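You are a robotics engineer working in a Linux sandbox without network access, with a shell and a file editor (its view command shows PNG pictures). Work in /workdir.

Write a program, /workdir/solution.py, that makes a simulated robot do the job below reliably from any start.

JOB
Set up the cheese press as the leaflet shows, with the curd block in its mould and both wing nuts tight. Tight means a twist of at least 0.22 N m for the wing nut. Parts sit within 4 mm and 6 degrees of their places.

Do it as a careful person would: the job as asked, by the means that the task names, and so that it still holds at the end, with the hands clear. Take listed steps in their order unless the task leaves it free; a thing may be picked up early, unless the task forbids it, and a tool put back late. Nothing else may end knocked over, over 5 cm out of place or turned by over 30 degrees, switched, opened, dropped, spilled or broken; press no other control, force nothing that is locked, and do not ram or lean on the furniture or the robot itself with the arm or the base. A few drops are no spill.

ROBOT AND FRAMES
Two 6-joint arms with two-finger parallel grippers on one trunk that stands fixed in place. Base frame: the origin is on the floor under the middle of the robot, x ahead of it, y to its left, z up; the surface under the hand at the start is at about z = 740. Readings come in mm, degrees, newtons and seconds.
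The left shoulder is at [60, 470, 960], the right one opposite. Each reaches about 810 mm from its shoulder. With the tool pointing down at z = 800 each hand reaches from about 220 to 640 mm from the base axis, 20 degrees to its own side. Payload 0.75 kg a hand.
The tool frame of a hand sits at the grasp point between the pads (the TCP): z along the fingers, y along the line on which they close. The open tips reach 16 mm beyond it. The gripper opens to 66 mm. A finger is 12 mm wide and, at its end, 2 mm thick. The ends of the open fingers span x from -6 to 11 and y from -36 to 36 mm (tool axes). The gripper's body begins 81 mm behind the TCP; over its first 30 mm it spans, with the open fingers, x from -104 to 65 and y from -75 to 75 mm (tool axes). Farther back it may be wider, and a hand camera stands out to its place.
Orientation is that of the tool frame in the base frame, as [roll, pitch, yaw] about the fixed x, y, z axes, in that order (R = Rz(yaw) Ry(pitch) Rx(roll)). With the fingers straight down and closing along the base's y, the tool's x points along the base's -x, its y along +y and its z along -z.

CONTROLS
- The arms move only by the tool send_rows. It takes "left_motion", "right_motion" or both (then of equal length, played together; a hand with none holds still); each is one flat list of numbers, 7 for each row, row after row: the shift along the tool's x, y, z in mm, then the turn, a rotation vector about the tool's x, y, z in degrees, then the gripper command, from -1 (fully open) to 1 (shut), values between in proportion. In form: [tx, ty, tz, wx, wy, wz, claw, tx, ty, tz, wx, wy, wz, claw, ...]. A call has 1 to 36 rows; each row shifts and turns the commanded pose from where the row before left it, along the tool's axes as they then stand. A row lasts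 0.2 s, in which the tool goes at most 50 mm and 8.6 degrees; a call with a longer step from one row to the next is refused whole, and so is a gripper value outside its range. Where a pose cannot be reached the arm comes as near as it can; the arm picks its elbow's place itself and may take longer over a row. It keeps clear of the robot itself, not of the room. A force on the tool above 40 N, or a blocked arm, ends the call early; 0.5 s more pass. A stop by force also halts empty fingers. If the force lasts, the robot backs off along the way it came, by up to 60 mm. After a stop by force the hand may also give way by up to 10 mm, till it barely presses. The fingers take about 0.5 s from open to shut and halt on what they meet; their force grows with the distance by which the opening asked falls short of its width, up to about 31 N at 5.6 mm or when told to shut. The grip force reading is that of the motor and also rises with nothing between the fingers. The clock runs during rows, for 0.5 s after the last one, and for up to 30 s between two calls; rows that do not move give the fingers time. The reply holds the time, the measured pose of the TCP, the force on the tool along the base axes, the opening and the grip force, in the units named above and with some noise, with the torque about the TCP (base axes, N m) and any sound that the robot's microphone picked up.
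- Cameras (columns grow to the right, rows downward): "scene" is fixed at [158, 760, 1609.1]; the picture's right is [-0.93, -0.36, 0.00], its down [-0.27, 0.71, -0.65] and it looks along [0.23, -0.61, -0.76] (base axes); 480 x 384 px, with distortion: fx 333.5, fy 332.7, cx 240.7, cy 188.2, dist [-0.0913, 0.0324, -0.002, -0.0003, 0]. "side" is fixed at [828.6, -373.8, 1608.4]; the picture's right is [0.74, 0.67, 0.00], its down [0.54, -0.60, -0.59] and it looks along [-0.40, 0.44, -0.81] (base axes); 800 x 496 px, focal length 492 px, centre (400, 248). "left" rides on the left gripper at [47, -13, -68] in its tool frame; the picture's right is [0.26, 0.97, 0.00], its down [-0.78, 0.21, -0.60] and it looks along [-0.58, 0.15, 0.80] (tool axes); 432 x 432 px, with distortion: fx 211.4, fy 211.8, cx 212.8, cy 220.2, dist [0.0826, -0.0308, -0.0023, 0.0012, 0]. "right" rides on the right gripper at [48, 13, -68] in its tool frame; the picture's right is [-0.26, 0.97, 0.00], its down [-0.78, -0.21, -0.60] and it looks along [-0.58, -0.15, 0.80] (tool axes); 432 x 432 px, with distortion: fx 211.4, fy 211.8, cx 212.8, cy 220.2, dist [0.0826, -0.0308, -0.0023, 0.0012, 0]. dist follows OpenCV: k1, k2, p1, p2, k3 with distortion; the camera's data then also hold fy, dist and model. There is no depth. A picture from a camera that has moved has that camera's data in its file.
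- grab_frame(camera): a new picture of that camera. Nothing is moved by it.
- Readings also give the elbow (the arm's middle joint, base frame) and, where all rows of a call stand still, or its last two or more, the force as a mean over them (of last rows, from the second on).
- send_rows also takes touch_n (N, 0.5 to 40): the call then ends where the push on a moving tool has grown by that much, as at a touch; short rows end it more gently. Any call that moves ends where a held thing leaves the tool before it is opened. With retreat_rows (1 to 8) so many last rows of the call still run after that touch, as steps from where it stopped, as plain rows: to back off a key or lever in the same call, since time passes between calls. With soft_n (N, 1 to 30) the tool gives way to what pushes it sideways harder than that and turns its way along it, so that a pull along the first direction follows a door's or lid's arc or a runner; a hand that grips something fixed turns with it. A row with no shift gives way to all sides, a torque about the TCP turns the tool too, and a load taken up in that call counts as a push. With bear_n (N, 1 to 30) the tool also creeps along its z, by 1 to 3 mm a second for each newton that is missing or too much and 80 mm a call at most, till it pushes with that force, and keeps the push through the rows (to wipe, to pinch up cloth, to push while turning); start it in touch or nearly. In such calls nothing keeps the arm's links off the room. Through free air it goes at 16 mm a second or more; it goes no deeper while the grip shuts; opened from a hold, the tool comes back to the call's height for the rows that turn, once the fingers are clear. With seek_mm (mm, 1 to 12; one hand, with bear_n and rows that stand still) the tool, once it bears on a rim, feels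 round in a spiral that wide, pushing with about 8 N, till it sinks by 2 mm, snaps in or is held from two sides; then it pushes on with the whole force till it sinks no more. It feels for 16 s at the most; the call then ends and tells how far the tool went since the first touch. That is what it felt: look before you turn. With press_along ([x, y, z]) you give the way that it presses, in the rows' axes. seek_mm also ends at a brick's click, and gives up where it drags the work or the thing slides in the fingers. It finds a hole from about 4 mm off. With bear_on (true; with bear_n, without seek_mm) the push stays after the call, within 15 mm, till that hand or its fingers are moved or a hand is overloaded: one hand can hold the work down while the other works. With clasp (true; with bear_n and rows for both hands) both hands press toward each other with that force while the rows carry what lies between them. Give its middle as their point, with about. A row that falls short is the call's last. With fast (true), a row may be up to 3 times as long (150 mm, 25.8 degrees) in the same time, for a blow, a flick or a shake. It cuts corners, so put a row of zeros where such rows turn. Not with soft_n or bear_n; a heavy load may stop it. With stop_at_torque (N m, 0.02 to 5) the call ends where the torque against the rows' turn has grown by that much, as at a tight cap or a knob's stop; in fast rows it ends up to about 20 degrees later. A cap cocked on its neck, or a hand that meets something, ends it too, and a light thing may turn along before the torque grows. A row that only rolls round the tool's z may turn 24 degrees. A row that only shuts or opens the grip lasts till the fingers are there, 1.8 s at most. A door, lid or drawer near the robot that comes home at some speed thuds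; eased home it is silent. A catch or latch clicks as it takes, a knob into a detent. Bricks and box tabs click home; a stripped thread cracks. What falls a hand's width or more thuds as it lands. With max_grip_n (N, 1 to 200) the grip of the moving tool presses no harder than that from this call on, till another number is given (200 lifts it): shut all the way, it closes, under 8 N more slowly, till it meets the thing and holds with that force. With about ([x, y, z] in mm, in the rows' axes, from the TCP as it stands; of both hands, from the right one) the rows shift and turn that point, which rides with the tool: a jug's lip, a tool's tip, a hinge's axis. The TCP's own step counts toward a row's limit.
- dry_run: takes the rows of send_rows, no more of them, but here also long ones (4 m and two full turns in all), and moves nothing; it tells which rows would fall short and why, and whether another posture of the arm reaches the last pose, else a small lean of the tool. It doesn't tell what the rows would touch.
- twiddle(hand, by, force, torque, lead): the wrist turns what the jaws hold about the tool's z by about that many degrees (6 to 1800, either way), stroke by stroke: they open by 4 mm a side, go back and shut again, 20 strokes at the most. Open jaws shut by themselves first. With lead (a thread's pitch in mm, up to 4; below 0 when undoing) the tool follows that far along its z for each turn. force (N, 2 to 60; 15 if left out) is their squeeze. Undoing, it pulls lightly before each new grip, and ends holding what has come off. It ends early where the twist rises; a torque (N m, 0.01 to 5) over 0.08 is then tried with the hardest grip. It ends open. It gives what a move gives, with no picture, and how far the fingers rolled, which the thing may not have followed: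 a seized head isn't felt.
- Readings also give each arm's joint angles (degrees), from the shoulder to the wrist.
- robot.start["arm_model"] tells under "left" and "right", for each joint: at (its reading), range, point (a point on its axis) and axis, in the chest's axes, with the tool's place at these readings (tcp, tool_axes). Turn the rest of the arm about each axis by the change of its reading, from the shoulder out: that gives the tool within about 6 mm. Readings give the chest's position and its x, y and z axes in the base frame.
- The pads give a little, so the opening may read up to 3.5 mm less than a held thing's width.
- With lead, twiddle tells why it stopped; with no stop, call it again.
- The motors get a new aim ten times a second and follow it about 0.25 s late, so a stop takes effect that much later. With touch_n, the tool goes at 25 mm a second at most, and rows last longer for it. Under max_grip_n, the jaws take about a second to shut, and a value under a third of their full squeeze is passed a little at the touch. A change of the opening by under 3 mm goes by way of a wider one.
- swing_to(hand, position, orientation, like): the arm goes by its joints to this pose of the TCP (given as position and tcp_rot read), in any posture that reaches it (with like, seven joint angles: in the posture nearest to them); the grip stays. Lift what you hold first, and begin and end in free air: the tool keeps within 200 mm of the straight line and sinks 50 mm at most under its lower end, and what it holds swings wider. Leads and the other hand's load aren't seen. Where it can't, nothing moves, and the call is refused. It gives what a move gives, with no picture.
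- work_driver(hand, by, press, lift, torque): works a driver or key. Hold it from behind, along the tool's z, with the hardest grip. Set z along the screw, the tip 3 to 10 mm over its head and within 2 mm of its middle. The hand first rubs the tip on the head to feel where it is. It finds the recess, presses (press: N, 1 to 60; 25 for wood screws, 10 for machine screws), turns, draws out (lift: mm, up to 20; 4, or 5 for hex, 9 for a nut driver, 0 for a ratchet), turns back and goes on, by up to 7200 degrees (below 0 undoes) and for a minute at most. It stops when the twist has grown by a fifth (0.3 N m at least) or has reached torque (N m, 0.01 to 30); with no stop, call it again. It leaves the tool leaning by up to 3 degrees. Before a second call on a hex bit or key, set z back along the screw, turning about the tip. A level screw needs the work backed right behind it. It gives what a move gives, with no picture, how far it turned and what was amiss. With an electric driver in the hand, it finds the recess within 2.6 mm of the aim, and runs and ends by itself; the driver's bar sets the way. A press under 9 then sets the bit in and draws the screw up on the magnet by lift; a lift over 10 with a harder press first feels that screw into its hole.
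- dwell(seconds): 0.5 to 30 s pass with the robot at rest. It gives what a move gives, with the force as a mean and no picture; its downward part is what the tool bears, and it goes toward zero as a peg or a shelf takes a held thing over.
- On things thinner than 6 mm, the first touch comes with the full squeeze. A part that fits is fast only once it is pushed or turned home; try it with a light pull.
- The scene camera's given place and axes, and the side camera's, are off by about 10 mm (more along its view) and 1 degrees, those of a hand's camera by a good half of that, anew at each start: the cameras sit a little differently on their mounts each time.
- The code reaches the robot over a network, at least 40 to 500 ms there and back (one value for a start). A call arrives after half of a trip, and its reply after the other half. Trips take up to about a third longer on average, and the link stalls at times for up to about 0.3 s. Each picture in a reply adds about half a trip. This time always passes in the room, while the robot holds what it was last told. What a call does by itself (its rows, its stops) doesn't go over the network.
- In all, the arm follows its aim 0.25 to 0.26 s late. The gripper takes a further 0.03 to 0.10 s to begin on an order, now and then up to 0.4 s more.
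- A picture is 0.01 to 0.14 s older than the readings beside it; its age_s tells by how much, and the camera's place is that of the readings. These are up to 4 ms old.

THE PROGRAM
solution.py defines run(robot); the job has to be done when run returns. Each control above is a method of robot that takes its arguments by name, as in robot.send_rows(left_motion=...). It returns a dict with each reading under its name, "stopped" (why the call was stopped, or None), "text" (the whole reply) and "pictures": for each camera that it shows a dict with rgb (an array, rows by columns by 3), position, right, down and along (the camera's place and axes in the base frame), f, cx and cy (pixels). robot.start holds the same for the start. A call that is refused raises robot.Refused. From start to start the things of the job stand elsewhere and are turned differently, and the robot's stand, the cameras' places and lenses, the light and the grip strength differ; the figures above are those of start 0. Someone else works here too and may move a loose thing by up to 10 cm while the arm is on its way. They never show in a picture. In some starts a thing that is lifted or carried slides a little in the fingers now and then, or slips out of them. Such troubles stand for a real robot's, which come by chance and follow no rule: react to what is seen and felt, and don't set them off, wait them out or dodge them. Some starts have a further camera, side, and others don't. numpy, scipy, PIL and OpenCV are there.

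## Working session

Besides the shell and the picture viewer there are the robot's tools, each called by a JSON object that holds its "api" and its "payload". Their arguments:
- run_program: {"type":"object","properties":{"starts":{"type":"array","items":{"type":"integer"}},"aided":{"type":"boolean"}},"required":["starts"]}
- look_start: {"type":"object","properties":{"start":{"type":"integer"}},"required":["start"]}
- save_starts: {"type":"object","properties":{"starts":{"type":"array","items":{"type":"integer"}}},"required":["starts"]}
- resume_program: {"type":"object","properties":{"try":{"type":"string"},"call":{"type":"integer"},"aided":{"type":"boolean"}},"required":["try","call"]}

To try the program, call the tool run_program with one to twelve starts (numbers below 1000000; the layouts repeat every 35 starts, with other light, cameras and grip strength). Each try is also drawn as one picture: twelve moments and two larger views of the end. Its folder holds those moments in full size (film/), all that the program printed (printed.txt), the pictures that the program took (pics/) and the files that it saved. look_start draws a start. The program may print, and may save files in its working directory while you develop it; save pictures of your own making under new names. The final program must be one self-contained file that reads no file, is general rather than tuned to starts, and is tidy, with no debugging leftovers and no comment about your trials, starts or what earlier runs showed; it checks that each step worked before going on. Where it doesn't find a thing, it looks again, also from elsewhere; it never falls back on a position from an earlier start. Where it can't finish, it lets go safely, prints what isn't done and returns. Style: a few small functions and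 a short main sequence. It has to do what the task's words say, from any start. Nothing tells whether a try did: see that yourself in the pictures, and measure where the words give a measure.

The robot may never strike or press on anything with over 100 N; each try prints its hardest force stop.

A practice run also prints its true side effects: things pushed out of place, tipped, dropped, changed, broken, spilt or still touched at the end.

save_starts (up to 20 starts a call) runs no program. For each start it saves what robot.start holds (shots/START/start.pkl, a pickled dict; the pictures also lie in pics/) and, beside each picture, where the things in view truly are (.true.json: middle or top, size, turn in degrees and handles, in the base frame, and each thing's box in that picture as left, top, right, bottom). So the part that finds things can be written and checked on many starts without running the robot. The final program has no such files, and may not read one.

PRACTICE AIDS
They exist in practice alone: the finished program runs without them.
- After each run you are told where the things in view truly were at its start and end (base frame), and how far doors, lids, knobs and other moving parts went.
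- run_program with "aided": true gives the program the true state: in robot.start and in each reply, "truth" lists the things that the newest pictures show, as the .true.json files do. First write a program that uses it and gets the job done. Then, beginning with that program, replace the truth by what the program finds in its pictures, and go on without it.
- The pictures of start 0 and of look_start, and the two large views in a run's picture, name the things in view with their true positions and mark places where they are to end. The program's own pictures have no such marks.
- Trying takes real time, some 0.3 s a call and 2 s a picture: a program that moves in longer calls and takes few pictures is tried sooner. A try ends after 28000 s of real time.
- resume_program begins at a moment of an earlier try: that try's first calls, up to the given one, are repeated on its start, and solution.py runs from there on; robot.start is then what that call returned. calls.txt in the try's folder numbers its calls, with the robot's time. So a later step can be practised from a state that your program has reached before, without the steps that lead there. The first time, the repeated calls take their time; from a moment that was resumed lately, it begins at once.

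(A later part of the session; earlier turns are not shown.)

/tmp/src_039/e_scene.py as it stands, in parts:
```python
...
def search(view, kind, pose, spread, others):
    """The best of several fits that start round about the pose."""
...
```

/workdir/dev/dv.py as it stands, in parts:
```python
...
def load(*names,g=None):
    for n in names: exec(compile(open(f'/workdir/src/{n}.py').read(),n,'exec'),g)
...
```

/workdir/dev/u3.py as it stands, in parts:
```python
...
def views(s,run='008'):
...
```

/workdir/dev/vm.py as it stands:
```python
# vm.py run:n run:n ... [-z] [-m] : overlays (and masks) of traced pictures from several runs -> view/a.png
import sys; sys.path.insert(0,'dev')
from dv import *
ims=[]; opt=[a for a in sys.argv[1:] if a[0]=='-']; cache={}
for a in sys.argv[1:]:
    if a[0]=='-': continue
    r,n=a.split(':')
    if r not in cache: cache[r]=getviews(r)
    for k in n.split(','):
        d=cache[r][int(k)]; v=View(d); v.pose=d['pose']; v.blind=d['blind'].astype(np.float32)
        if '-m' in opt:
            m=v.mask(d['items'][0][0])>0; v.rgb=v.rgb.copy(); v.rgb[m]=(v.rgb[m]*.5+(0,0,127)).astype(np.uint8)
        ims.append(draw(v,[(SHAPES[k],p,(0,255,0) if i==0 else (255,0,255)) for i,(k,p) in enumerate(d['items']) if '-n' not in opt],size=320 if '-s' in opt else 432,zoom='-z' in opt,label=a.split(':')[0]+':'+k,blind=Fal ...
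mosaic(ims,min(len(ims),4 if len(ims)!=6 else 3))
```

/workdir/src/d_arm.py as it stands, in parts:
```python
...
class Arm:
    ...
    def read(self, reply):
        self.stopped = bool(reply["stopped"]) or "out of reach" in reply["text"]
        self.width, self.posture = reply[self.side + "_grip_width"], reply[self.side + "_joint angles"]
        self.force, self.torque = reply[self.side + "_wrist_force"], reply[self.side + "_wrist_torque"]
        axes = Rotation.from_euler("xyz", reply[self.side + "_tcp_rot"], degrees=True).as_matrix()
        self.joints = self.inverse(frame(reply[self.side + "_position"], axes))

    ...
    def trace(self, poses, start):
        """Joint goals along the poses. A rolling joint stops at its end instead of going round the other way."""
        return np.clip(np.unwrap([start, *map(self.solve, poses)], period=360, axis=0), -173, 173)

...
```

```bash
cd /workdir; for s in 110 115 128; do echo == $s; grep -B14 -A8 "held up" runs/041_start$s/trace.txt | cut -c1-190; done
```

```text
== 110
  58   put_down
  71    sunk [3.0 -1.9 0.9] F [-6.6 -0.5 18.8]
  75    see block [1.6 -1.3 -0.7 -1.0 -0.7 -0.1] q0.67 sh0.87 
  75   pick nut(460,-119,740|152 t0) R0 c1.3 ->(360,-280,740|32 t0)
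  77    see nut [-1.1 0.5 -0.5 -0.3 0.2 0.1] q0.66 sh1.00 
  85    sunk [-0.0 -1.9 -0.7] F [-0.1 1.0 0.8]
  85    sunk [-0.0 -1.9 -0.7] F [-0.1 1.0 0.8]
  87   put_down
  98    sunk [1.5 -0.9 0.7] F [-4.6 -3.6 20.6]
 102    see nut [-1.0 -1.1 -0.4 -0.2 0.4 0.3] q0.64 sh1.00 
 102   pick nut(522,87,740|3 t0) L10 c3.5 ->(330,230,740|-42 t0)
 105    see nut [1.1 -0.3 0.0 0.4 0.1 1.0] q0.72 sh1.00 
 111    sunk [0.3 -2.7 0.6] F [-6.0 4.8 0.9]
 118    sunk [-1.4 -0.9 0.2] F [-5.0 1.0 2.7]
 120    !! Mishap the arm was held up 
 121   put_down
 130    sunk [2.5 -1.3 2.0] F [-7.5 8.2 25.3]
 134    see nut [0.2 0.1 -0.0 0.2 -0.0 0.5] q0.65 sh1.00 
 134   pick sleeve(510,40,740|-1 t0) L20 c2.2 ->(420,200,740|-37 t0)
 136    aligned True [-1.1 1.1 0.4 -0.1 -2.1 0.2] [1.1 -0.7 -0.7 0.1 1.8 -0.4]
 138    see sleeve [-1.9 0.9 1.0 0.0 0.1 -0.4] q0.72 sh1.00 
 143    sunk [-0.2 0.8 0.5] F [-6.5 3.8 0.8]
 143    sunk [-0.2 0.8 0.5] F [-6.5 3.8 0.8]
== 115
 379    sunk [-0.1 1.1 0.8] F [1.1 -0.5 2.1]
 380    held [-0.2 -0.1 0.4 0.1 0.6 -0.0] w 20.4 q0.61 true[-87.6 -0.1 145.0] y-56 t1 err[0.3 0.4 0.1]
 383   see base [0.1 0.9 1.0 -0.1 0.1 0.0] q0.43 sh0.34 
 383   CHECK sleeve [-0.3 0.7 2.1 0.1 -1.0 0.2] q0.81 sh0.95 true[-87.6 -0.1 145.0] y-56 t0 err[0.3 0.6 2.1]
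 383  persist install sleeve 1
 385   see base [0.4 1.7 0.1 0.1 -0.6 0.7] q0.58 sh0.05 
 385   relocate base(342,-42,740|127 t1)
 387    see base [-0.4 -0.2 -0.3 -0.1 0.0 0.3] q0.46 sh0.57 
 387    at base(342,-42,740|127 t1) [340.8 -41.6 827.6] {((343.0, -40.0, 827.0), 128.0, 0)}
 389   see base [0.4 1.5 0.7 0.2 -0.6 0.6] q0.64 sh0.05 
 389   pick sleeve(657,-135,740|0 t0) R30 c3.2 ->(287,29,884|67 t1)
 391    see sleeve [0.6 1.3 0.8 -0.2 -0.1 1.9] q0.70 sh1.00 
 394    sunk [0.0 3.6 0.4] F [-7.4 -4.1 1.4]
 401    sunk [-0.5 -0.4 -0.3] F [-6.6 -2.8 3.3]
 403    !! Mishap the arm was held up 
 404   put_down
 407    sunk [-2.0 3.1 29.9] F [-1.9 -0.3 1.9]
 411    see sleeve [-0.2 0.3 -0.0 -0.0 -0.0 -0.0] q0.00 sh1.00 
 411    MISS [([397.0, -109.0, 895.0], -108.0, 0), ([468.0, -229.0, 750.0], -161.0, 90)]
 413   relocate sleeve(449,-304,740|83 t0)
 415    aligned True [0.5 1.5 -0.2 1.2 -0.6 -1.0] [-0.9 -0.8 -0.6 -0.9 1.0 0.9]
 421    hunt [417, 419, 421] 0.70(461,-222,750|19 t90) 0.65(457,-236,763|34 t31) 0.62(457,-237,765|-159 t32)
 427    hunt [417, 419, 421, 423, 425, 427] 0.79(461,-222,750|18 t90) 0.72(461,-222,751|18 t90) 0.50(460,-235,763|34 t22)
== 128
 321    see base [-0.1 0.1 0.2 -0.0 -0.0 0.1] q0.58 sh0.15 true[86.4 -2.6 195.0] y42 t2 err[0.1 1.3 -0.3]
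 321    rod True true[86.4 -2.6 195.0] y42 t2 err[0.2 1.5 -0.3]
 325    sunk [-2.2 0.4 0.3] F [-0.5 0.1 1.5]
 327    trimmed [-0.3 0.3 -1.5]
 334    sunk [1.5 1.1 0.2] F [0.3 1.5 3.3]
 335    held [-0.4 -0.1 0.4 0.1 0.2 -0.0] w 20.9 q0.55 true[88.5 -0.4 145.0] y42 t1 err[-0.1 1.3 -0.6]
 339   see base [0.4 -0.1 1.2 -0.7 0.2 -0.0] q0.65 sh0.09 
 339   CHECK sleeve [-0.4 0.3 1.0 -0.1 -1.6 0.2] q0.80 sh0.92 true[87.7 1.6 145.0] y42 t0 err[0.1 -2.3 1.0]
 339  persist install sleeve 1
 341   see base [-1.0 1.6 -1.6 0.6 0.5 -0.1] q0.67 sh0.11 
 341   pick sleeve(537,-65,740|1 t0) R15 c0.8 ->(276,13,887|73 t0)
 343    see sleeve [-0.4 1.7 0.8 -0.2 -0.3 1.9] q0.75 sh1.00 
 349    sunk [0.3 3.1 -2.0] F [-0.9 -1.1 0.7]
 356    sunk [-1.5 0.5 -3.4] F [-0.8 2.6 2.2]
 358    !! Mishap the arm was held up 
 359   put_down
 367    sunk [2.5 3.5 3.2] F [-9.0 -1.2 13.5]
 371    see sleeve [3.0 2.7 1.1 -0.1 -0.0 1.4] q0.72 sh1.00 
 373   aligned True [0.8 0.8 0.1 1.1 -1.6 -1.3] [-0.8 -0.7 -0.3 -1.1 1.2 1.3]
 375   see base [0.1 -0.0 0.7 -0.6 -0.1 0.3] q0.54 sh0.42 
 375   pick sleeve(519,-358,741|14 t0) R0 c0.1 ->(276,13,886|73 t1)
 377    see sleeve [-0.5 -1.2 -0.1 0.1 0.2 0.4] q0.72 sh1.00 
 383    sunk [-0.9 0.5 0.4] F [0.2 -0.2 1.8]
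```

```bash
cd /workdir; awk '/persist install curd/{f=1} f' runs/041_start113/trace.txt | cut -c1-200
```

```text
 174  persist install curd
 176   see base [-0.4 -0.6 -0.1 -0.2 -0.3 0.2] q0.70 sh0.71 
 176   pick curd(429,383,749|6 t2) L0 c2.4 ->(336,-45,790|-50 t1)
 178    see curd [1.2 -2.6 0.2 -1.5 1.8 0.0] q0.68 sh0.97 
 182    sunk [-2.8 0.0 0.6] F [-2.1 0.3 1.1]
 186    sunk [-0.3 -0.0 0.7] F [2.4 -1.1 -1.6]
 188   insert
 190    held [-0.3 -0.2 -0.2 -0.3 0.1 0.4] w 45.6 q0.57 true[0.4 3.6 139.0] y0 t2 err[-0.2 -0.4 -1.2]
 190    see base [0.2 -0.2 -0.1 -0.0 -0.0 0.0] q0.65 sh0.47 true[0.4 3.6 139.0] y0 t2 err[-0.3 -0.2 -1.1]
 192    held [-0.1 -0.1 0.1 0.0 0.2 0.2] w 45.6 q0.67 true[1.4 0.1 110.0] y0 t1 err[0.1 -0.4 -1.0]
 192    see base [0.2 0.3 0.0 0.0 -0.0 -0.0] q0.63 sh0.47 true[1.4 0.1 110.0] y0 t1 err[-0.1 -0.7 -1.0]
 193    sunk [1.1 -0.0 -1.1] F [3.7 -6.4 -1.5]
 196    trimmed [-0.1 0.1 -0.7]
 201    sunk [0.8 -2.0 -0.6] F [0.5 -0.2 -0.6]
 202    held [-3.0 -0.4 2.2 -0.4 3.8 -0.2] w 45.9 q0.33 true[8.5 0.7 68.0] y0 t30 err[-7.2 0.7 8.9]
 203    sunk [1.0 -2.4 0.0] F [3.1 -6.2 9.0]
 207    hovering [-0.0 -0.6 1.2]
 207   release [0.0 0.6 76.9] tips 106.9
 216   relocate mould(337,-45,790|-50 t1)
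 223    hunt [219, 221, 223] 0.58(353,-34,818|-49 t90) 0.56(337,-47,789|130 t0) 0.52(336,-48,791|-50 t2)
 229    hunt [219, 221, 223, 225, 227, 229] 0.70(354,-34,816|-50 t90) 0.70(354,-34,816|-50 t90) 0.67(339,-48,787|131 t0)
 229    at mould(354,-34,816|-50 t90) [334.6 -49.8 816.2] {((343.0, -48.0, 812.0), 130.0, 0)}
 229   relocate curd(337,-45,820|-49 t1)
 235    hunt [231, 233, 235] 0.25(325,-52,822|126 t64) 0.20(328,-50,819|125 t64) 0.20(331,-49,819|124 t55)
 241    hunt [231, 233, 235, 237, 239, 241] 0.47(343,-51,851|-48 t34) 0.34(341,-51,852|-46 t30) 0.33(342,-52,852|-50 t29)
 241    at curd(329,-34,817|-48 t34) [336.0 -42.6 833.9] {((341.0, -42.0, 830.0), 130.0, 36)}
 241   pick curd(329,-34,817|-48 t34) R30 c7.0 ->(420,-430,740|6 t0)
 243    see curd [-2.7 -0.8 -1.5 -0.1 2.3 -1.5] q0.74 sh0.61 
 247    sunk [0.4 0.1 0.4] F [0.5 0.1 1.2]
 247    sunk [0.4 0.1 0.4] F [0.5 0.1 1.2]
 249    !! Mishap the curd was not caught 
 249   relocate curd(331,-34,815|130 t31)
 255    hunt [251, 253, 255] 0.31(332,-33,815|132 t34) 0.30(352,-29,841|137 t61) 0.27(327,-51,825|146 t54)
 261    hunt [251, 253, 255, 257, 259, 261] 0.44(348,-49,840|-50 t0) 0.39(332,-51,817|131 t0) 0.38(340,-43,816|129 t13)
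 267    hunt [263, 265, 267] 0.29(331,-47,838|131 t0) 0.25(340,-35,802|127 t45) 0.23(316,-61,818|131 t90)
 273    hunt [269, 271, 273] 0.40(339,-49,821|130 t0) 0.40(347,-48,799|-50 t0) 0.35(345,-49,819|127 t12)
 279    hunt [269, 271, 273, 275, 277, 279] 0.55(349,-47,795|-50 t0) 0.51(336,-48,825|130 t0) 0.50(338,-50,823|131 t0)
 279    at curd(349,-47,795|-50 t0) [348.6 -47.3 815.4] {((341.0, -42.0, 830.0), 130.0, 36)}
 279   push curd(349,-47,795|-50 t0)
 279    !! Stuck the curd is out of reach 
 279  withdraw
 281  cpu 107
```

```bash
cd /workdir; awk '/persist run_down/{f=1} f' runs/041_start120/trace.txt | cut -c1-180 | head -150
```

```text
 401  persist run_down -1 1900
 403   see base [-2.8 -5.1 -1.5 -1.1 0.3 -0.1] q0.60 sh0.51 
 403   pick nut(495,-404,740|19 t0) R0 c0.3 ->(385,-118,909|-173 t1)
 405    see nut [2.2 2.2 -0.1 0.2 -0.0 0.4] q0.69 sh1.00 
 416    sunk [3.4 -0.7 0.9] F [0.2 0.4 1.6]
 424    sunk [-5.4 1.5 0.4] F [0.4 0.1 1.8]
 426   insert
 428    held [2.8 -0.1 1.4 -0.4 -0.3 0.7] w 15.4 q0.78 true[-86.0 2.2 218.0] y61 t2 err[0.1 2.0 -0.1]
 428    see base [0.1 -0.2 -0.1 -0.0 -0.0 0.0] q0.50 sh0.47 true[-86.0 2.2 218.0] y61 t2 err[0.1 2.1 0.0]
 428    rod True true[-86.0 2.2 218.0] y61 t2 err[-0.3 1.0 -0.0]
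 430    held [-0.7 -0.1 0.7 -0.3 1.8 -0.1] w 15.1 q0.85 true[-88.0 1.2 192.0] y60 t1 err[0.0 0.4 1.1]
 430    see base [-0.2 -0.7 0.3 0.0 0.1 0.0] q0.56 sh0.44 true[-88.0 1.2 192.0] y60 t1 err[-0.2 1.3 0.6]
 430    rod True true[-88.0 1.2 192.0] y60 t1 err[-0.1 0.4 0.6]
 434    sunk [-0.0 -2.1 -0.4] F [0.9 1.5 1.1]
 436    trimmed [-0.1 -0.3 -2.2]
 436    start_thread
 439     sunk [0.9 1.3 5.4] F [-0.1 -1.6 16.2]
 440     !! Mishap the part has left the fingers 
 442   STOP right stopped in row 3 (right hand): the held thing left the tool; the commanded pose is now the measured one
 444   relocate base(335,-50,742|127 t1)
 446    aligned True [-0.2 0.6 -0.6 0.3 0.2 -0.0] [0.0 -1.1 -0.4 -0.3 -0.1 0.0]
 448    see base [-22.3 9.6 -1.1 0.7 -0.5 -1.8] q0.39 sh0.69 
 448    at base(341,-73,741|125 t0) [341.3 -72.7 828.4] {((332.0, -45.0, 827.0), -53.0, 0), ((342.0, -67.0, 827.0), -54.0, 0)}
 448   relocate nut(383,-115,740|-63 t0)
 454    hunt [450, 452, 454] 0.72(394,-143,911|-7 t0) 0.71(394,-143,911|-7 t0) 0.70(394,-143,911|173 t0)
 460    hunt [450, 452, 454, 456, 458, 460] 0.80(392,-143,912|-7 t0) 0.78(392,-143,912|173 t0) 0.74(392,-143,912|-7 t1)
 460    at nut(392,-143,912|-7 t0) [392.2 -142.9 923.5] {((393.0, -138.0, 924.0), -6.0, 0), ((390.0, -248.0, 752.0), -146.0, 0)}
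 460   pick nut(392,-143,912|-7 t0) R0 c1.3 ->(480,-280,740|24 t0)
 462    see nut [-1.0 -0.4 0.2 0.1 0.3 0.0] q0.78 sh1.00 
 467    sunk [-0.0 -1.7 0.8] F [0.9 0.4 1.5]
 467    sunk [-0.0 -1.7 0.8] F [0.9 0.4 1.5]
 469    STOP right stopped in row 3 (right hand): the held thing left the tool; the commanded pose is now the measured one
 469    !! Mishap the part has left the fingers 
 471   relocate nut(392,-144,740|173 t0)
 473    aligned True [0.1 0.3 0.3 0.2 -0.1 0.0] [-0.0 -0.7 -0.2 -0.0 -0.1 -0.0]
 479    hunt [475, 477, 479] 0.71(389,-148,912|-7 t0) 0.70(389,-148,912|173 t0) 0.69(389,-148,912|173 t0)
 485    hunt [475, 477, 479, 481, 483, 485] 0.76(388,-148,913|-8 t0) 0.75(388,-148,913|172 t0) 0.71(388,-148,913|-8 t2)
 485    at nut(388,-148,913|-8 t0) [388.0 -147.8 924.7] {((390.0, -248.0, 752.0), -146.0, 0), ((389.0, -143.0, 924.0), -8.0, 0)}
 485   pick nut(388,-148,913|-8 t0) R0 c1.1 ->(480,-280,740|24 t0)
 487    see nut [-0.7 0.8 0.1 0.1 0.2 0.2] q0.80 sh1.00 
 493    sunk [0.5 -0.9 0.7] F [0.7 0.2 1.9]
 493    sunk [0.5 -0.9 0.7] F [0.7 0.2 1.9]
 495    STOP right stopped in row 3 (right hand): the held thing left the tool; the commanded pose is now the measured one
 495    !! Mishap the part has left the fingers 
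 497   relocate nut(387,-147,740|-8 t0)
 499    aligned True [0.1 0.3 0.1 0.1 0.2 -0.2] [-0.0 -1.0 0.3 0.0 -0.5 0.1]
 505    hunt [501, 503, 505] 0.72(386,-151,912|-9 t0) 0.70(386,-151,912|171 t0) 0.65(387,-151,911|-10 t2)
 511    hunt [501, 503, 505, 507, 509, 511] 0.76(385,-151,913|-9 t0) 0.72(386,-151,912|-9 t2) 0.71(386,-151,912|171 t2)
 511    at nut(385,-151,913|-9 t0) [385.3 -150.8 924.3] {((390.0, -248.0, 752.0), -146.0, 0), ((386.0, -146.0, 924.0), -9.0, 0)}
 511   pick nut(385,-151,913|-9 t0) R0 c1.3 ->(480,-280,740|24 t0)
 513    see nut [-0.4 0.4 0.3 -0.0 0.2 0.0] q0.81 sh1.00 
 517    sunk [-1.8 0.9 -0.5] F [-0.8 0.8 2.0]
 518    sunk [-0.7 0.5 -2.9] F [1.5 1.6 2.2]
 520    STOP right stopped in row 3 (right hand): the held thing left the tool; the commanded pose is now the measured one
 520    !! Mishap the part has left the fingers 
 521   STOP right stopped in row 1 (right hand): the held thing left the tool; the commanded pose is now the measured one
 523   relocate nut(387,-151,740|-9 t0)
 525    aligned True [0.1 0.4 0.3 0.2 -0.0 -0.1] [-0.2 -0.7 -0.3 0.0 -0.1 -0.0]
 531    hunt [527, 529, 531] 0.76(384,-154,912|-10 t0) 0.75(384,-154,911|-10 t0) 0.70(383,-154,912|-9 t1)
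 537    hunt [527, 529, 531, 533, 535, 537] 0.79(383,-154,913|-10 t0) 0.72(383,-154,913|171 t1) 0.72(382,-154,913|-9 t1)
 537    at nut(383,-154,913|-10 t0) [382.9 -154.1 924.7] {((390.0, -248.0, 752.0), -146.0, 0), ((383.0, -149.0, 924.0), -9.0, 0)}
 537   pick nut(383,-154,913|-10 t0) R0 c2.6 ->(480,-280,740|24 t0)
 539    see nut [-1.0 0.7 0.2 0.1 0.2 0.1] q0.80 sh1.00 
 543    sunk [-1.0 0.5 -1.0] F [1.2 0.9 1.6]
 543    sunk [-1.0 0.5 -1.0] F [1.2 0.9 1.6]
 545    STOP right stopped in row 3 (right hand): the held thing left the tool; the commanded pose is now the measured one
 545    !! Mishap the part has left the fingers 
 547   relocate nut(381,-153,740|-10 t0)
 549    aligned True [0.2 0.5 -0.5 -0.2 0.6 0.3] [0.1 -0.6 -0.2 0.0 -0.3 0.2]
 555    hunt [551, 553, 555] 0.69(381,-157,912|-11 t0) 0.68(381,-157,912|169 t0) 0.63(381,-157,912|-11 t1)
 561    hunt [551, 553, 555, 557, 559, 561] 0.74(380,-157,912|-11 t0) 0.74(380,-157,912|-11 t0) 0.73(380,-157,912|169 t0)
 561    at nut(380,-157,912|-11 t0) [380.0 -156.8 924.0] {((390.0, -248.0, 752.0), -146.0, 0), ((381.0, -152.0, 924.0), -10.0, 0)}
 561   pick nut(380,-157,912|-11 t0) R0 c3.7 ->(480,-280,740|24 t0)
 563    see nut [-0.6 0.5 0.3 -0.0 0.2 -0.1] q0.80 sh1.00 
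 571    sunk [0.1 1.3 -0.7] F [0.6 0.4 2.3]
 571    sunk [0.1 1.3 -0.7] F [0.6 0.4 2.3]
 573    STOP right stopped in row 3 (right hand): the held thing left the tool; the commanded pose is now the measured one
 573    !! Mishap the part has left the fingers 
 575   relocate nut(381,-155,740|-11 t0)
 577    aligned True [-0.3 0.3 0.5 0.2 -0.1 -0.2] [0.1 -0.8 0.0 0.0 -0.3 -0.0]
 583    hunt [579, 581, 583] 0.67(380,-159,911|-11 t0) 0.66(380,-159,911|169 t0) 0.65(380,-159,912|169 t0)
 589    hunt [579, 581, 583, 585, 587, 589] 0.70(378,-159,912|-11 t0) 0.68(380,-159,910|-12 t3) 0.63(378,-159,913|-11 t1)
 589    at nut(378,-159,912|-11 t0) [378.4 -158.6 923.9] {((390.0, -248.0, 752.0), -146.0, 0), ((379.0, -154.0, 924.0), -11.0, 0)}
 589   pick nut(378,-159,912|-11 t0) R10 c4.1 ->(480,-280,740|24 t0)
 591    see nut [-0.6 0.3 0.1 0.0 -0.0 -0.1] q0.85 sh1.00 
 595    sunk [-2.6 -1.3 -2.5] F [-1.0 0.0 0.5]
 599    sunk [-0.6 0.2 -2.5] F [1.2 1.4 0.6]
 601    !! Mishap the part has left the fingers 
 602   STOP right stopped in row 1 (right hand): the held thing left the tool; the commanded pose is now the measured one
 604   relocate nut(382,-158,740|-13 t0)
 606    aligned True [0.4 1.0 -0.8 0.1 1.0 -0.0] [-0.2 -1.0 -0.0 -0.0 -0.7 0.0]
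 612    hunt [608, 610, 612] 0.67(379,-159,912|169 t0) 0.66(379,-159,912|-11 t0) 0.61(378,-159,912|-11 t2)
 618    hunt [608, 610, 612, 614, 616, 618] 0.68(378,-159,912|168 t0) 0.66(378,-159,912|-11 t1) 0.62(378,-159,912|169 t0)
 618    at nut(378,-159,912|168 t0) [377.7 -159.2 924.0] {((390.0, -248.0, 752.0), -146.0, 0), ((378.0, -155.0, 924.0), -11.0, 0)}
 618   pick nut(378,-159,912|168 t0) R0 c3.8 ->(480,-280,740|24 t0)
 620    see nut [-0.5 0.3 0.4 -0.0 0.2 -0.2] q0.82 sh1.00 
 624    sunk [-1.4 -0.4 0.1] F [-1.4 -0.5 -0.2]
 624    sunk [-1.4 -0.4 0.1] F [-1.4 -0.5 -0.2]
 626    STOP right stopped in row 3 (right hand): the held thing left the tool; the commanded pose is now the measured one
 626    !! Mishap the part has left the fingers 
 628   relocate nut(378,-157,740|-12 t0)
 630    aligned True [0.0 0.5 0.1 0.3 -0.1 0.0] [0.1 -0.8 -0.3 0.0 0.0 0.1]
 636    hunt [632, 634, 636] 0.68(377,-162,912|-12 t0) 0.67(377,-162,912|-12 t0) 0.66(377,-162,912|168 t0)
 642    hunt [632, 634, 636, 638, 640, 642] 0.69(376,-162,913|168 t0) 0.69(376,-162,913|-13 t0) 0.66(375,-162,912|-12 t1)
 642    at nut(376,-162,913|168 t0) [375.7 -161.8 924.2] {((390.0, -248.0, 752.0), -146.0, 0), ((376.0, -157.0, 924.0), -12.0, 0)}
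 642   pick nut(376,-162,913|168 t0) R10 c3.2 ->(480,-280,740|24 t0)
 644    see nut [-0.7 0.8 0.1 0.2 -0.0 -0.1] q0.86 sh1.00 
 647    sunk [-0.6 -0.1 0.9] F [1.4 0.8 2.1]
 647    sunk [-0.6 -0.1 0.9] F [1.4 0.8 2.1]
 649    STOP right stopped in row 3 (right hand): the held thing left the tool; the commanded pose is now the measured one
 649    !! Mishap the part has left the fingers 
 651   relocate nut(376,-160,740|-13 t0)
 653    aligned True [-0.2 0.6 -0.2 0.2 0.1 -0.0] [0.1 -0.6 -0.7 -0.0 0.3 0.0]
 659    hunt [655, 657, 659] 0.66(375,-164,912|-13 t0) 0.65(375,-164,911|167 t0) 0.65(375,-164,912|167 t0)
 665    hunt [655, 657, 659, 661, 663, 665] 0.69(374,-163,911|-13 t0) 0.69(374,-163,911|-13 t0) 0.68(374,-163,912|167 t0)
 665    at nut(374,-163,911|-13 t0) [374.1 -163.4 923.1] {((375.0, -159.0, 924.0), -13.0, 0), ((390.0, -248.0, 752.0), -146.0, 0)}
 665   pick nut(374,-163,911|-13 t0) R0 c3.0 ->(480,-280,740|24 t0)
 667    see nut [-0.3 0.6 0.4 0.2 0.2 -0.0] q0.76 sh1.00 
 671    sunk [0.2 -0.1 -0.6] F [-0.5 0.6 1.2]
 671    sunk [0.2 -0.1 -0.6] F [-0.5 0.6 1.2]
 673    STOP right stopped in row 3 (right hand): the held thing left the tool; the commanded pose is now the measured one
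 673    !! Mishap the part has left the fingers 
 673   !! Stuck the part has left the fingers 
 673  withdraw
 676   aligned True [0.0 0.7 0.4 0.0 -0.1 -0.2] [0.0 -1.1 -0.4 0.1 -0.1 0.1]
 677  cpu 190
```

```bash
cd /workdir; sed -n '404,428p' runs/041_start120/calls.txt | cut -c1-330; echo; grep -c "held up" runs/03[5-9]*/trace.txt runs/04*/trace.txt | grep -v ':0'; echo; grep -h -A1 "sunk" runs/04*/trace.txt | grep -c .; echo nut widths; grep -h -A1 "insert" runs/039*/trace.txt runs/04*/trace.txt | grep held | awk '{for(i=1;i<=NF;i++) if($i=="w") print int($(i+1)*2)/2}' | sort -n | uniq -c | head -20
```

```text
404 715.1 s send_rows
405 715.6 s grab_frame
406 717.1 s send_rows
407 718.3 s send_rows
408 719.4 s send_rows
409 720.6 s send_rows
410 721.8 s send_rows
411 723.4 s send_rows
412 725.0 s send_rows
413 726.6 s send_rows
414 728.2 s send_rows
415 729.8 s send_rows
416 731.4 s send_rows
417 732.5 s send_rows
418 733.7 s send_rows
419 734.8 s send_rows
420 736.1 s send_rows
421 737.2 s send_rows
422 738.3 s send_rows
423 739.9 s send_rows
424 741.4 s send_rows
425 743.2 s send_rows
426 744.8 s send_rows
427 753.1 s send_rows
428 753.5 s grab_frame

runs/036_start92/trace.txt:1
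runs/039_start32/trace.txt:1
runs/041_start110/trace.txt:1
runs/041_start115/trace.txt:1
runs/041_start128/trace.txt:1

2527
nut widths
      1 15
      1 15.5
      2 16
     23 16.5
     20 17
      6 19
     17 19.5
      6 20
     24 20.5
     18 21
     21 35
      2 35.5
     24 45.5
      4 46
     26 56.5
     22 57
```

```bash
cd /workdir; python3 - <<'E'
import re,glob
# quality of 'held' just before hover for curd; and pick sunk pairs
for f in sorted(glob.glob('runs/039*/trace.txt')+glob.glob('runs/04*/trace.txt')):
    L=open(f).read().split('\n'); step=''
    out=[]
    for i,l in enumerate(L):
        if 'persist' in l: step=l.split('persist')[1].strip()
        if step.startswith('install curd') and ' held ' in l and re.search(r'w 4\d',l): out.append(re.search(r'q[\d.]+',l).group(0)+' '+(re.search(r'true\[.*?\] y\S+ t\d+',l) or [''])[0])
    print(f[5:18],' | '.join(o for o in out[1:]))
E
python3 dev/vm.py 041_113:192,202 -z
```

```text
039_start26/t q0.74 true[0.0 0.0 113.0] y0 t0 | q0.63 true[0.8 -0.6 78.0] y0 t0
039_start29/t q0.56 true[0.8 -2.1 106.0] y0 t1 | q0.57 true[0.0 0.0 82.0] y0 t1
039_start31/t q0.57 true[0.1 -1.4 107.0] y-1 t0 | q0.57 true[-4.4 2.6 80.0] y0 t1
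039_start32/t q0.62 true[1.4 0.1 111.0] y0 t0 | q0.53 true[4.3 -1.1 79.0] y0 t0
039_start33/t q0.57 true[2.0 0.9 112.0] y0 t1 | q0.40 true[4.5 -2.4 82.0] y0 t18 | q0.56 true[1.7 3.7 133.0] y0 t1 | q0.57 true[0.6 0.8 112.0] y0 t1 | q0.50 true[3.1 -2.5 80.0] y-1 t1
039_start34/t q0.56 true[2.3 -1.9 110.0] y0 t1 | q0.21 true[9.2 0.1 71.0] y-2 t27 | q0.57 true[1.9 2.3 143.0] y0 t2 | q0.62 true[2.2 -0.5 108.0] y0 t0 | q0.16 true[11.3 1.0 71.0] y-1 t31 | q0.57 true[2.7 1.7 142.0] y0 t2 | q0.57 true[2.7 1.7 113.0] y0 t1 | q0.54 true[5.0 -0.3 78.0] y0 t2
040_start17/t q0.52 true[0.5 2.2 110.0] y-1 t1 | q0.47 true[2.3 -1.9 78.0] y0 t1
040_start21/t q0.45 true[2.8 0.4 104.0] y0 t0 | q0.54 true[0.2 -1.4 81.0] y1 t1
040_start22/t q0.57 true[3.3 2.5 103.0] y-2 t2 | q0.58 true[0.8 -0.6 80.0] y-1 t1
040_start48/t q0.67 true[-0.4 -5.0 108.0] y0 t0 | q0.65 true[-2.7 -1.6 79.0] y0 t2
040_start51/t q0.54 true[-0.1 5.0 104.0] y0 t1 | q0.52 true[-3.6 0.1 78.0] y-1 t0
040_start53/t q0.62 true[0.4 2.2 113.0] y0 t1 | q0.49 true[1.6 -1.2 81.0] y0 t1
041_start106/ q0.64 true[2.2 -0.3 111.0] y0 t0 | q0.57 true[3.4 1.3 78.0] y0 t1
041_start108/ q0.69 true[2.5 3.1 115.0] y0 t1 | q0.60 true[1.3 1.6 80.0] y0 t1
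041_start110/ q0.52 true[-1.1 -3.0 118.0] y-1 t3 | q0.56 true[1.6 -1.2 78.0] y0 t1
041_start111/ q0.51 true[-6.6 3.1 115.0] y0 t1 | q0.53 true[-1.5 1.3 80.0] y0 t1
041_start113/ q0.67 true[1.4 0.1 110.0] y0 t1 | q0.33 true[8.5 0.7 68.0] y0 t30
041_start114/ q0.64 true[0.6 0.8 109.0] y0 t0 | q0.60 true[2.0 1.0 76.0] y0 t0
041_start115/ q0.61 true[-0.4 -2.2 112.0] y0 t2 | q0.51 true[3.0 -1.1 80.0] y1 t3
041_start116/ q0.55 true[0.0 -0.0 111.0] y0 t1 | q0.55 true[-2.6 3.2 81.0] y-1 t1
041_start119/ q0.57 true[-1.8 2.6 110.0] y0 t1 | q0.51 true[-3.0 1.0 77.0] y0 t1
041_start120/ q0.72 true[-4.4 -4.2 114.0] y0 t1 | q0.73 true[0.8 -0.6 71.0] y0 t1
041_start125/ q0.58 true[2.6 -3.2 106.0] y1 t2 | q0.29 true[5.2 -1.3 81.0] y0 t20 | q0.62 true[4.1 5.7 125.0] y-1 t7 | q0.64 true[2.0 1.0 111.0] y0 t1 | q0.73 true[2.2 -0.4 71.0] y-1 t1
041_start128/ q0.61 true[1.5 -2.8 119.0] y0 t1 | q0.54 true[1.4 0.0 80.0] y0 t1
```

```bash
cd /workdir; cat > dev/s1.py <<'E'
import re,glob,numpy as np,sys
np.set_printoptions(suppress=True,precision=1)
num=lambda s:np.array([float(x) for x in s.split()])
rows={}
for f in sorted(sum([glob.glob('runs/%s*/trace.txt'%r) for r in sys.argv[1:]],[])):
    L=open(f).read().split('\n'); kind=arm=None
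    for i,l in enumerate(L):
        m=re.search(r'pick (\w+)\(.*?\) ([LR])(\d+) c\S+ ->\((-?\d+),(-?\d+),\d+\|(-?\d+)',l)
        if m: kind,arm,lean=m.group(1),m.group(2),int(m.group(3)); g=num(' '.join(m.group(4,5))); yaw=float(m.group(6))
        if 'trimmed' in l and 'sunk' in L[i-1] and 'sunk' in L[i+1] and kind in('curd','block','mould','grid','bar','sleeve'):
            sh=np.array((60,470 if arm=='L' else -470)); r=(g-sh)/np.linalg.norm(g-sh); t=np.array((-r[1],r[0]))
            v=lambda l:num(re.search(r'\[(.*?)\]',l).group(1))
            a,b,c=v(L[i-1]),v(l),v(L[i+1]); nx=L[i+2]
            rows.setdefault((kind,arm),[]).append((a[:2]@r,a[:2]@t,b[:2]@r,b[:2]@t,b[2],c[:2]@r,c[:2]@t,c[2],lean))
            if kind=='curd': print(f[5:17],arm,lean,np.array(rows[kind,arm][-1][:8]),'calls',int(L[i+1].split()[0])-int(l.split()[0]),re.search(r'q[\d.]+.*',nx).group(0) if 'held' in nx else '',yaw)
for k,v in rows.items(): v=np.array(v); print(k,len(v),'mean',v.mean(0),'sd',v.std(0))
E
python3 dev/s1.py 039 040 041
```

```text
039_start26/ L 10 [-2.   3.  -1.4 -0.5  1.3 -0.5 -0.5 -0.8] calls 6 q0.63 true[0.8 -0.6 78.0] y0 t0 err[0.5 0.7 0.0] -53.0
039_start29/ L 0 [-1.6  2.1 -0.4 -0.1  3.7  1.7 -0.9  0.2] calls 6 q0.57 true[0.0 0.0 82.0] y0 t1 err[-0.4 0.6 -0.9] -47.0
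039_start31/ L 0 [ 1.6 -0.6 -0.2  0.2 -5.9 -2.2  0.7 -0.2] calls 3 q0.57 true[-4.4 2.6 80.0] y0 t1 err[1.2 -0.3 -1.8] -49.0
039_start32/ L 0 [-0.6  4.   0.4 -0.2 -5.8 -1.6  0.5  0.4] calls 3 q0.53 true[4.3 -1.1 79.0] y0 t0 err[-1.6 -0.2 -1.4] -48.0
039_start33/ L 10 [ 1.1 -0.6  0.5  0.3  0.6  0.2  0.8 -0.4] calls 5 q0.40 true[4.5 -2.4 82.0] y0 t18 err[-1.1 0.5 -1.9] -50.0
039_start33/ L 10 [-1.8  2.2  0.5  0.2 -7.8 -1.   0.2  0.9] calls 4 q0.50 true[3.1 -2.5 80.0] y-1 t1 err[-1.9 1.4 -0.4] -50.0
039_start34/ L 0 [-1.9  1.7  0.3 -0.6 -9.   0.5  0.2 -0.2] calls 1 q0.21 true[9.2 0.1 71.0] y-2 t27 err[-1.9 -0.8 1.0] -49.0
039_start34/ L 0 [ 0.5  0.7 -0.   0.4 -2.2  3.5  1.9  5.1] calls 5  -49.0
039_start34/ L 0 [-0.7 -0.4  0.4 -0.5 -2.8 -1.5 -0.2  0.8] calls 3 q0.54 true[5.0 -0.3 78.0] y0 t2 err[-1.8 -0.4 -1.0] -49.0
040_start17/ L 10 [ 0.5 -2.5 -0.2  0.5 -2.  -1.5  0.9  0.6] calls 5 q0.47 true[2.3 -1.9 78.0] y0 t1 err[-2.4 1.2 0.3] -50.0
040_start21/ L 10 [-1.1  0.1 -0.   0.1  1.5  0.4  1.7  0.8] calls 4 q0.54 true[0.2 -1.4 81.0] y1 t1 err[-1.2 -0.8 -1.4] -55.0
040_start22/ L 10 [-1.5 -2.9 -0.4  0.9  2.3  0.   0.2 -0.1] calls 5 q0.58 true[0.8 -0.6 80.0] y-1 t1 err[-1.1 0.8 -0.2] -52.0
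040_start48/ L 10 [-1.8  3.5 -0.3 -0.2 -4.4  3.1  1.4  0.3] calls 5 q0.65 true[-2.7 -1.6 79.0] y0 t2 err[0.1 1.3 0.6] -49.0
040_start51/ L 10 [ 0.5  4.7 -0.2 -0.4 -4.6 -2.4 -1.4  0.3] calls 2 q0.52 true[-3.6 0.1 78.0] y-1 t0 err[1.0 -1.3 -0.7] -54.0
040_start53/ L 10 [-0.7 -1.3 -0.   0.6 -0.4 -0.8  0.1 -0.2] calls 5 q0.49 true[1.6 -1.2 81.0] y0 t1 err[-1.3 0.5 -1.2] -53.0
041_start106 L 10 [-0.2  1.1  0.1  0.2 -1.2 -1.5 -1.8  0.6] calls 4 q0.57 true[3.4 1.3 78.0] y0 t1 err[0.2 0.7 -0.1] -54.0
041_start108 L 10 [-0.6  0.6  0.1  0.3 -2.4 -1.7  0.2 -0.5] calls 4 q0.60 true[1.3 1.6 80.0] y0 t1 err[0.3 -0.7 -0.3] -51.0
041_start110 L 10 [ 1.1  2.8  0.5  0.4 11.4 -0.7  0.6 -3.7] calls 7 q0.56 true[1.6 -1.2 78.0] y0 t1 err[-1.1 0.3 -2.1] -52.0
041_start111 L 10 [-3.5  0.7 -0.1 -0.2  1.5  0.4  0.   0.8] calls 5 q0.53 true[-1.5 1.3 80.0] y0 t1 err[1.2 -0.2 -1.3] -49.0
041_start113 L 0 [ 0.5  1.  -0.1 -0.  -0.7  2.1 -0.2 -0.6] calls 5 q0.33 true[8.5 0.7 68.0] y0 t30 err[-7.2 0.7 8.9] -50.0
041_start114 L 10 [ 0.4  0.5 -0.3  0.4 -1.5 -1.2  0.3 -3.2] calls 5 q0.60 true[2.0 1.0 76.0] y0 t0 err[0.2 -0.7 1.3] -52.0
041_start115 L 10 [-0.4  2.3  0.4  0.6  1.4 -2.1  0.   0.9] calls 5 q0.51 true[3.0 -1.1 80.0] y1 t3 err[0.1 -0.5 -1.0] -53.0
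041_start116 L 10 [-0.9  2.9  0.   1.7 -8.6 -0.7  1.6  0.7] calls 3 q0.55 true[-2.6 3.2 81.0] y-1 t1 err[1.6 -0.5 -1.3] -53.0
041_start119 L 10 [ 0.2  2.5 -0.5  0.5 -6.2 -0.1  0.6 -1. ] calls 4 q0.51 true[-3.0 1.0 77.0] y0 t1 err[2.0 0.3 -0.3] -53.0
041_start120 L 10 [ 1.2  0.5 -0.1 -0.  -1.4  0.4 -0.8 -0.6] calls 7 q0.73 true[0.8 -0.6 71.0] y0 t1 err[0.9 1.0 1.1] -53.0
041_start125 L 10 [-1.1  2.6  0.   0.4  2.4  0.1  0.6  0.5] calls 6 q0.29 true[5.2 -1.3 81.0] y0 t20 err[-0.9 1.3 1.9] -54.0
041_start125 L 10 [-2.3 -1.4 -0.4  0.2 -5.1 -1.2  0.1 -0.9] calls 3 q0.73 true[2.2 -0.4 71.0] y-1 t1 err[0.3 0.5 0.2] -54.0
041_start128 L 10 [-0.1  2.9  0.7 -0.4  0.5  0.6 -0.2  0.7] calls 5 q0.54 true[1.4 0.0 80.0] y0 t1 err[-1.1 -0.1 -1.0] -47.0
('grid', 'L') 25 mean [-1.4  0.7 -0.1  0.1 -0.9  0.7  0.3  0.4 20. ] sd [0.9 1.5 0.6 0.7 1.3 0.9 0.7 0.5 0. ]
('mould', 'L') 26 mean [-0.5  0.5  0.1 -0.2 -1.4  0.6 -0.1  1.   9.2] sd [1.1 1.2 0.6 0.5 1.1 1.  0.6 0.9 2.7]
('curd', 'L') 28 mean [-0.5  1.2 -0.   0.2 -1.6 -0.3  0.2  0.   7.5] sd [1.2 1.9 0.4 0.5 4.3 1.5 0.8 1.5 4.3]
('block', 'R') 26 mean [-0.5 -0.2 -0.1  0.1 -0.6  1.5 -0.1  3.   1.2] sd [0.7 1.5 0.3 0.3 0.9 1.3 0.8 3.6 4.2]
('bar', 'R') 26 mean [-0.1 -0.2  0.1 -0.2 -0.7  0.5 -0.4 13.   9.2] sd [ 0.9  1.7  0.5  0.7  1.2  1.   0.9 18.2 12.4]
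('sleeve', 'R') 59 mean [ 0.1 -0.8  0.1 -0.2 -0.4  0.4  0.   3.   1.5] sd [1.4 1.6 1.  0.8 2.5 1.1 0.6 9.1 5.4]
('sleeve', 'L') 3 mean [-0.2 -0.1 -0.3  0.2 -0.2 -0.1  0.2  0.   0. ] sd [0.2 0.3 0.1 0.1 0.7 0.5 0.4 0.2 0. ]
('block', 'L') 1 mean [-0.6 -0.9  0.4  1.2 -3.9  1.9  1.4  1.4 10. ] sd [0. 0. 0. 0. 0. 0. 0. 0. 0.]
('bar', 'L') 1 mean [ 0.5  1.2 -0.2 -0.8 -3.1  0.1 -0.4 47.4 10. ] sd [0. 0. 0. 0. 0. 0. 0. 0. 0.]
```

View /workdir/view/a.png

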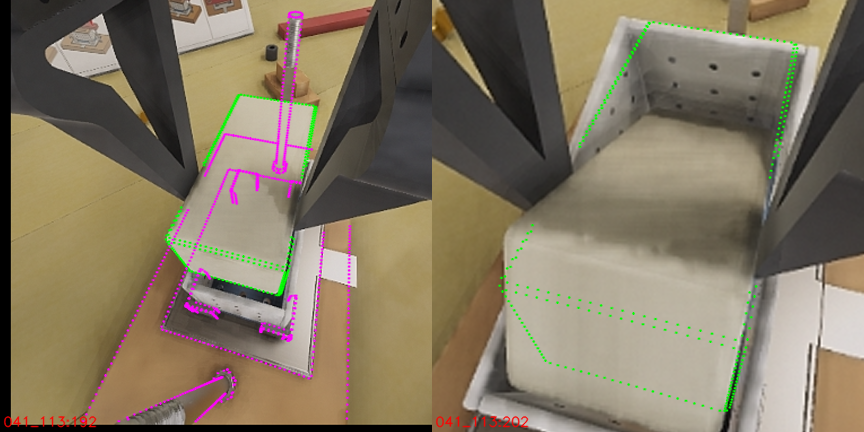

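```bash
cd /workdir; cat > dev/s2.py <<'E'
import re,glob,numpy as np,sys,pickle
np.set_printoptions(suppress=True,precision=1,linewidth=200)
def seq(p):
    with open(p,'rb') as f:
        while 1:
            try: yield pickle.load(f)
            except EOFError: return
MID=dict(base=87.5,grid=6,mould=25,curd=20,block=20,bar=9,sleeve=10,nut=12)
R={}
for d in sorted(sum([glob.glob('runs/%s*'%r) for r in sys.argv[1:]],[])):
    tr=open(d+'/trace.txt').read().split('\n')
    held={int(l.split()[0]) for l in tr if ' held [' in l}
    for v in seq(d+'/views.seq'):
        if v['n'] not in held or not v['items']: continue
        kind,pose=v['items'][0]
        if kind not in('curd','block','mould','grid','bar'): continue
        T=[t for k,t in v['truth'] if k==kind]; B=[t for k,t in v['truth'] if k=='base']; M=[t for k,t in v['truth'] if k=='mould']
        if not T or not B: continue
        sh=np.array((60,470 if v['side']=='left' else -470)); b=np.array(B[0]['centre'][:2]); a=np.radians(B[0]['yaw']); ax=np.array((np.cos(a),np.sin(a)))
        if ax[0]<0: ax=-ax
        ay=np.array((-ax[1],ax[0])); P=np.array([ax,ay])
        t=np.array(T[0]['centre']); z=t[2]-740-MID[kind]
        bb=[p for k,p in v['items'] if k=='base']
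        mid=pose[:3,:3]@(0,0,MID[kind])+pose[:3,3]
        err=P@(mid[:2]-bb[0][:2,3])-P@(t[:2]-b) if bb else np.full(2,np.nan)
        m=P@(np.array(M[0]['centre'][:2])-b) if M and kind!='mould' else np.full(2,np.nan)
        entry=dict(grid=57,mould=57,curd=97,block=97,bar=175)[kind]
        stage='in' if z<entry-3 else 'low' if z<entry+24 else 'high'
        if T[0]['tilt']<8: R.setdefault((kind,v['side'],stage),[]).append([*P@(t[:2]-b),*err,*m])
        if kind=='curd' and stage=='in': print(d[5:],v['n'],P@(t[:2]-b),'tilt',T[0]['tilt'],'mould',m)
for k in sorted(R): v=np.array(R[k]); print(k,len(v),'true/err/mould mean',np.nanmean(v,0),'sd',np.nanstd(v,0))
E
python3 dev/s2.py 039 040 041 2>/dev/null
```

```text
039_start26 231 [-0.8  0.6] tilt 0 mould [0.6 0.8]
039_start29 363 [0. 0.] tilt 1 mould [-0.7  0.7]
039_start31 361 [-4.4  2.6] tilt 1 mould [-1.5  1.3]
039_start32 254 [-4.3  1.1] tilt 0 mould [-1.4 -0.1]
039_start33 288 [-4.5  2.4] tilt 18 mould [-2.2  0.5]
039_start33 340 [-3.1  2.5] tilt 1 mould [-1.6  1.3]
039_start34 267 [-9.2 -0.1] tilt 27 mould [-7.2  0.8]
039_start34 311 [-11.3  -1. ] tilt 31 mould [-6.3 -1.3]
039_start34 355 [-5.   0.3] tilt 2 mould [-2.1 -0.9]
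040_start17 348 [-2.3  1.9] tilt 1 mould [-0.8  0.6]
040_start21 288 [-0.2  1.4] tilt 1 mould [0.6 0.8]
040_start22 265 [-0.8  0.6] tilt 1 mould [-0.6 -0.8]
040_start48 204 [2.7 1.6] tilt 2 mould [ 0.8 -0.7]
040_start51 371 [-3.6  0.1] tilt 0 mould [-1.4 -0.2]
040_start53 337 [-1.6  1.2] tilt 1 mould [-0.6 -0.8]
041_start106 291 [-3.4 -1.3] tilt 1 mould [-1.4 -0.2]
041_start108 296 [-1.3 -1.6] tilt 1 mould [ 0.1 -1.4]
041_start110 308 [-1.6  1.2] tilt 1 mould [0. 0.]
041_start111 281 [-1.5  1.3] tilt 1 mould [-0.1  1.4]
041_start113 202 [-8.5 -0.7] tilt 30 mould [-6.3 -1.3]
041_start114 239 [-2. -1.] tilt 0 mould [-0.6 -0.8]
041_start115 242 [-3.   1.1] tilt 3 mould [-0.8  0.6]
041_start116 247 [-2.6  3.2] tilt 1 mould [-0.8  0.6]
041_start119 264 [-3.  1.] tilt 1 mould [0. 0.]
041_start120 230 [-0.8  0.6] tilt 1 mould [0. 0.]
041_start125 358 [-5.2  1.3] tilt 20 mould [-2.2  0.4]
041_start125 411 [-2.2  0.4] tilt 1 mould [-1.4 -0.2]
041_start128 200 [1.4 0. ] tilt 1 mould [-0.   1.4]
('bar', 'left', 'high') 1 true/err/mould mean [-0.2  1.4  3.  -1.5 -0.8  0.6] sd [0. 0. 0. 0. 0. 0.]
('bar', 'left', 'in') 1 true/err/mould mean [-1.4 -0.2  nan  nan -0.8  0.6] sd [ 0.  0. nan nan  0.  0.]
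('bar', 'left', 'low') 1 true/err/mould mean [-0.2  1.4  2.6 -1.  -0.8  0.6] sd [0. 0. 0. 0. 0. 0.]
('bar', 'right', 'high') 22 true/err/mould mean [-1.3 -0.5 -0.7 -0.2 -0.2  0.3] sd [3.2 2.2 1.5 1.2 0.8 0.9]
('bar', 'right', 'in') 21 true/err/mould mean [ 0.3 -0.   nan  nan -0.2  0.3] sd [0.6 0.7 nan nan 0.8 0.8]
('bar', 'right', 'low') 23 true/err/mould mean [-0.2  0.1 -0.5 -0.2 -0.2  0.4] sd [2.7 1.6 1.4 1.1 0.8 0.9]
('block', 'left', 'high') 1 true/err/mould mean [-2.7 -1.6  1.  -0.5 -0.1  1.4] sd [0. 0. 0. 0. 0. 0.]
('block', 'left', 'in') 1 true/err/mould mean [-0.2  2.8  nan  nan -0.1  1.4] sd [ 0.  0. nan nan  0.  0.]
('block', 'left', 'low') 1 true/err/mould mean [-3.6  0.5  1.2 -0.7 -0.1  1.4] sd [0. 0. 0. 0. 0. 0.]
('block', 'right', 'high') 22 true/err/mould mean [-0.3 -0.3  0.1 -0.3 -0.5  0.1] sd [1.8 1.8 1.1 0.8 0.6 0.8]
('block', 'right', 'in') 23 true/err/mould mean [-0.5  0.9  nan  nan -0.6  0.5] sd [0.9 1.6 nan nan 0.6 1.1]
('block', 'right', 'low') 26 true/err/mould mean [ 0.2  0.2  0.1 -0.4 -0.5  0.1] sd [2.4 1.4 1.  0.8 0.6 0.8]
('curd', 'left', 'high') 28 true/err/mould mean [-1.8 -2.7  0.8 -0.1 -0.3  0. ] sd [2.6 2.2 1.1 0.9 0.8 0.9]
('curd', 'left', 'in') 23 true/err/mould mean [-1.9  0.8  nan  nan -0.6  0.1] sd [1.8 1.1 nan nan 0.8 0.8]
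('curd', 'left', 'low') 28 true/err/mould mean [-1.1  0.5  0.7 -0.2 -0.3  0. ] sd [1.9 2.3 0.9 0.8 0.8 0.9]
('grid', 'left', 'high') 24 true/err/mould mean [  -3.4   -1.5    0.9   -0.  -189.   229.1] sd [ 2.1  3.1  0.6  0.7 68.9 70.8]
('grid', 'left', 'in') 24 true/err/mould mean [  -0.9    0.4    nan    nan -189.   229.1] sd [ 0.6  1.   nan  nan 68.9 70.8]
('grid', 'left', 'low') 25 true/err/mould mean [  -1.5    0.1    0.7    0.2 -190.7  235.8] sd [ 1.9  2.3  0.6  0.6 68.  76.7]
('mould', 'left', 'high') 24 true/err/mould mean [-1.7 -1.9  0.1  0.   nan  nan] sd [1.9 2.5 0.6 0.8 nan nan]
('mould', 'left', 'in') 25 true/err/mould mean [-0.   0.1  nan  nan  nan  nan] sd [0.8 0.7 nan nan nan nan]
('mould', 'left', 'low') 25 true/err/mould mean [-0.3  0.   0.1 -0.1  nan  nan] sd [1.5 2.1 0.7 0.8 nan nan]
```

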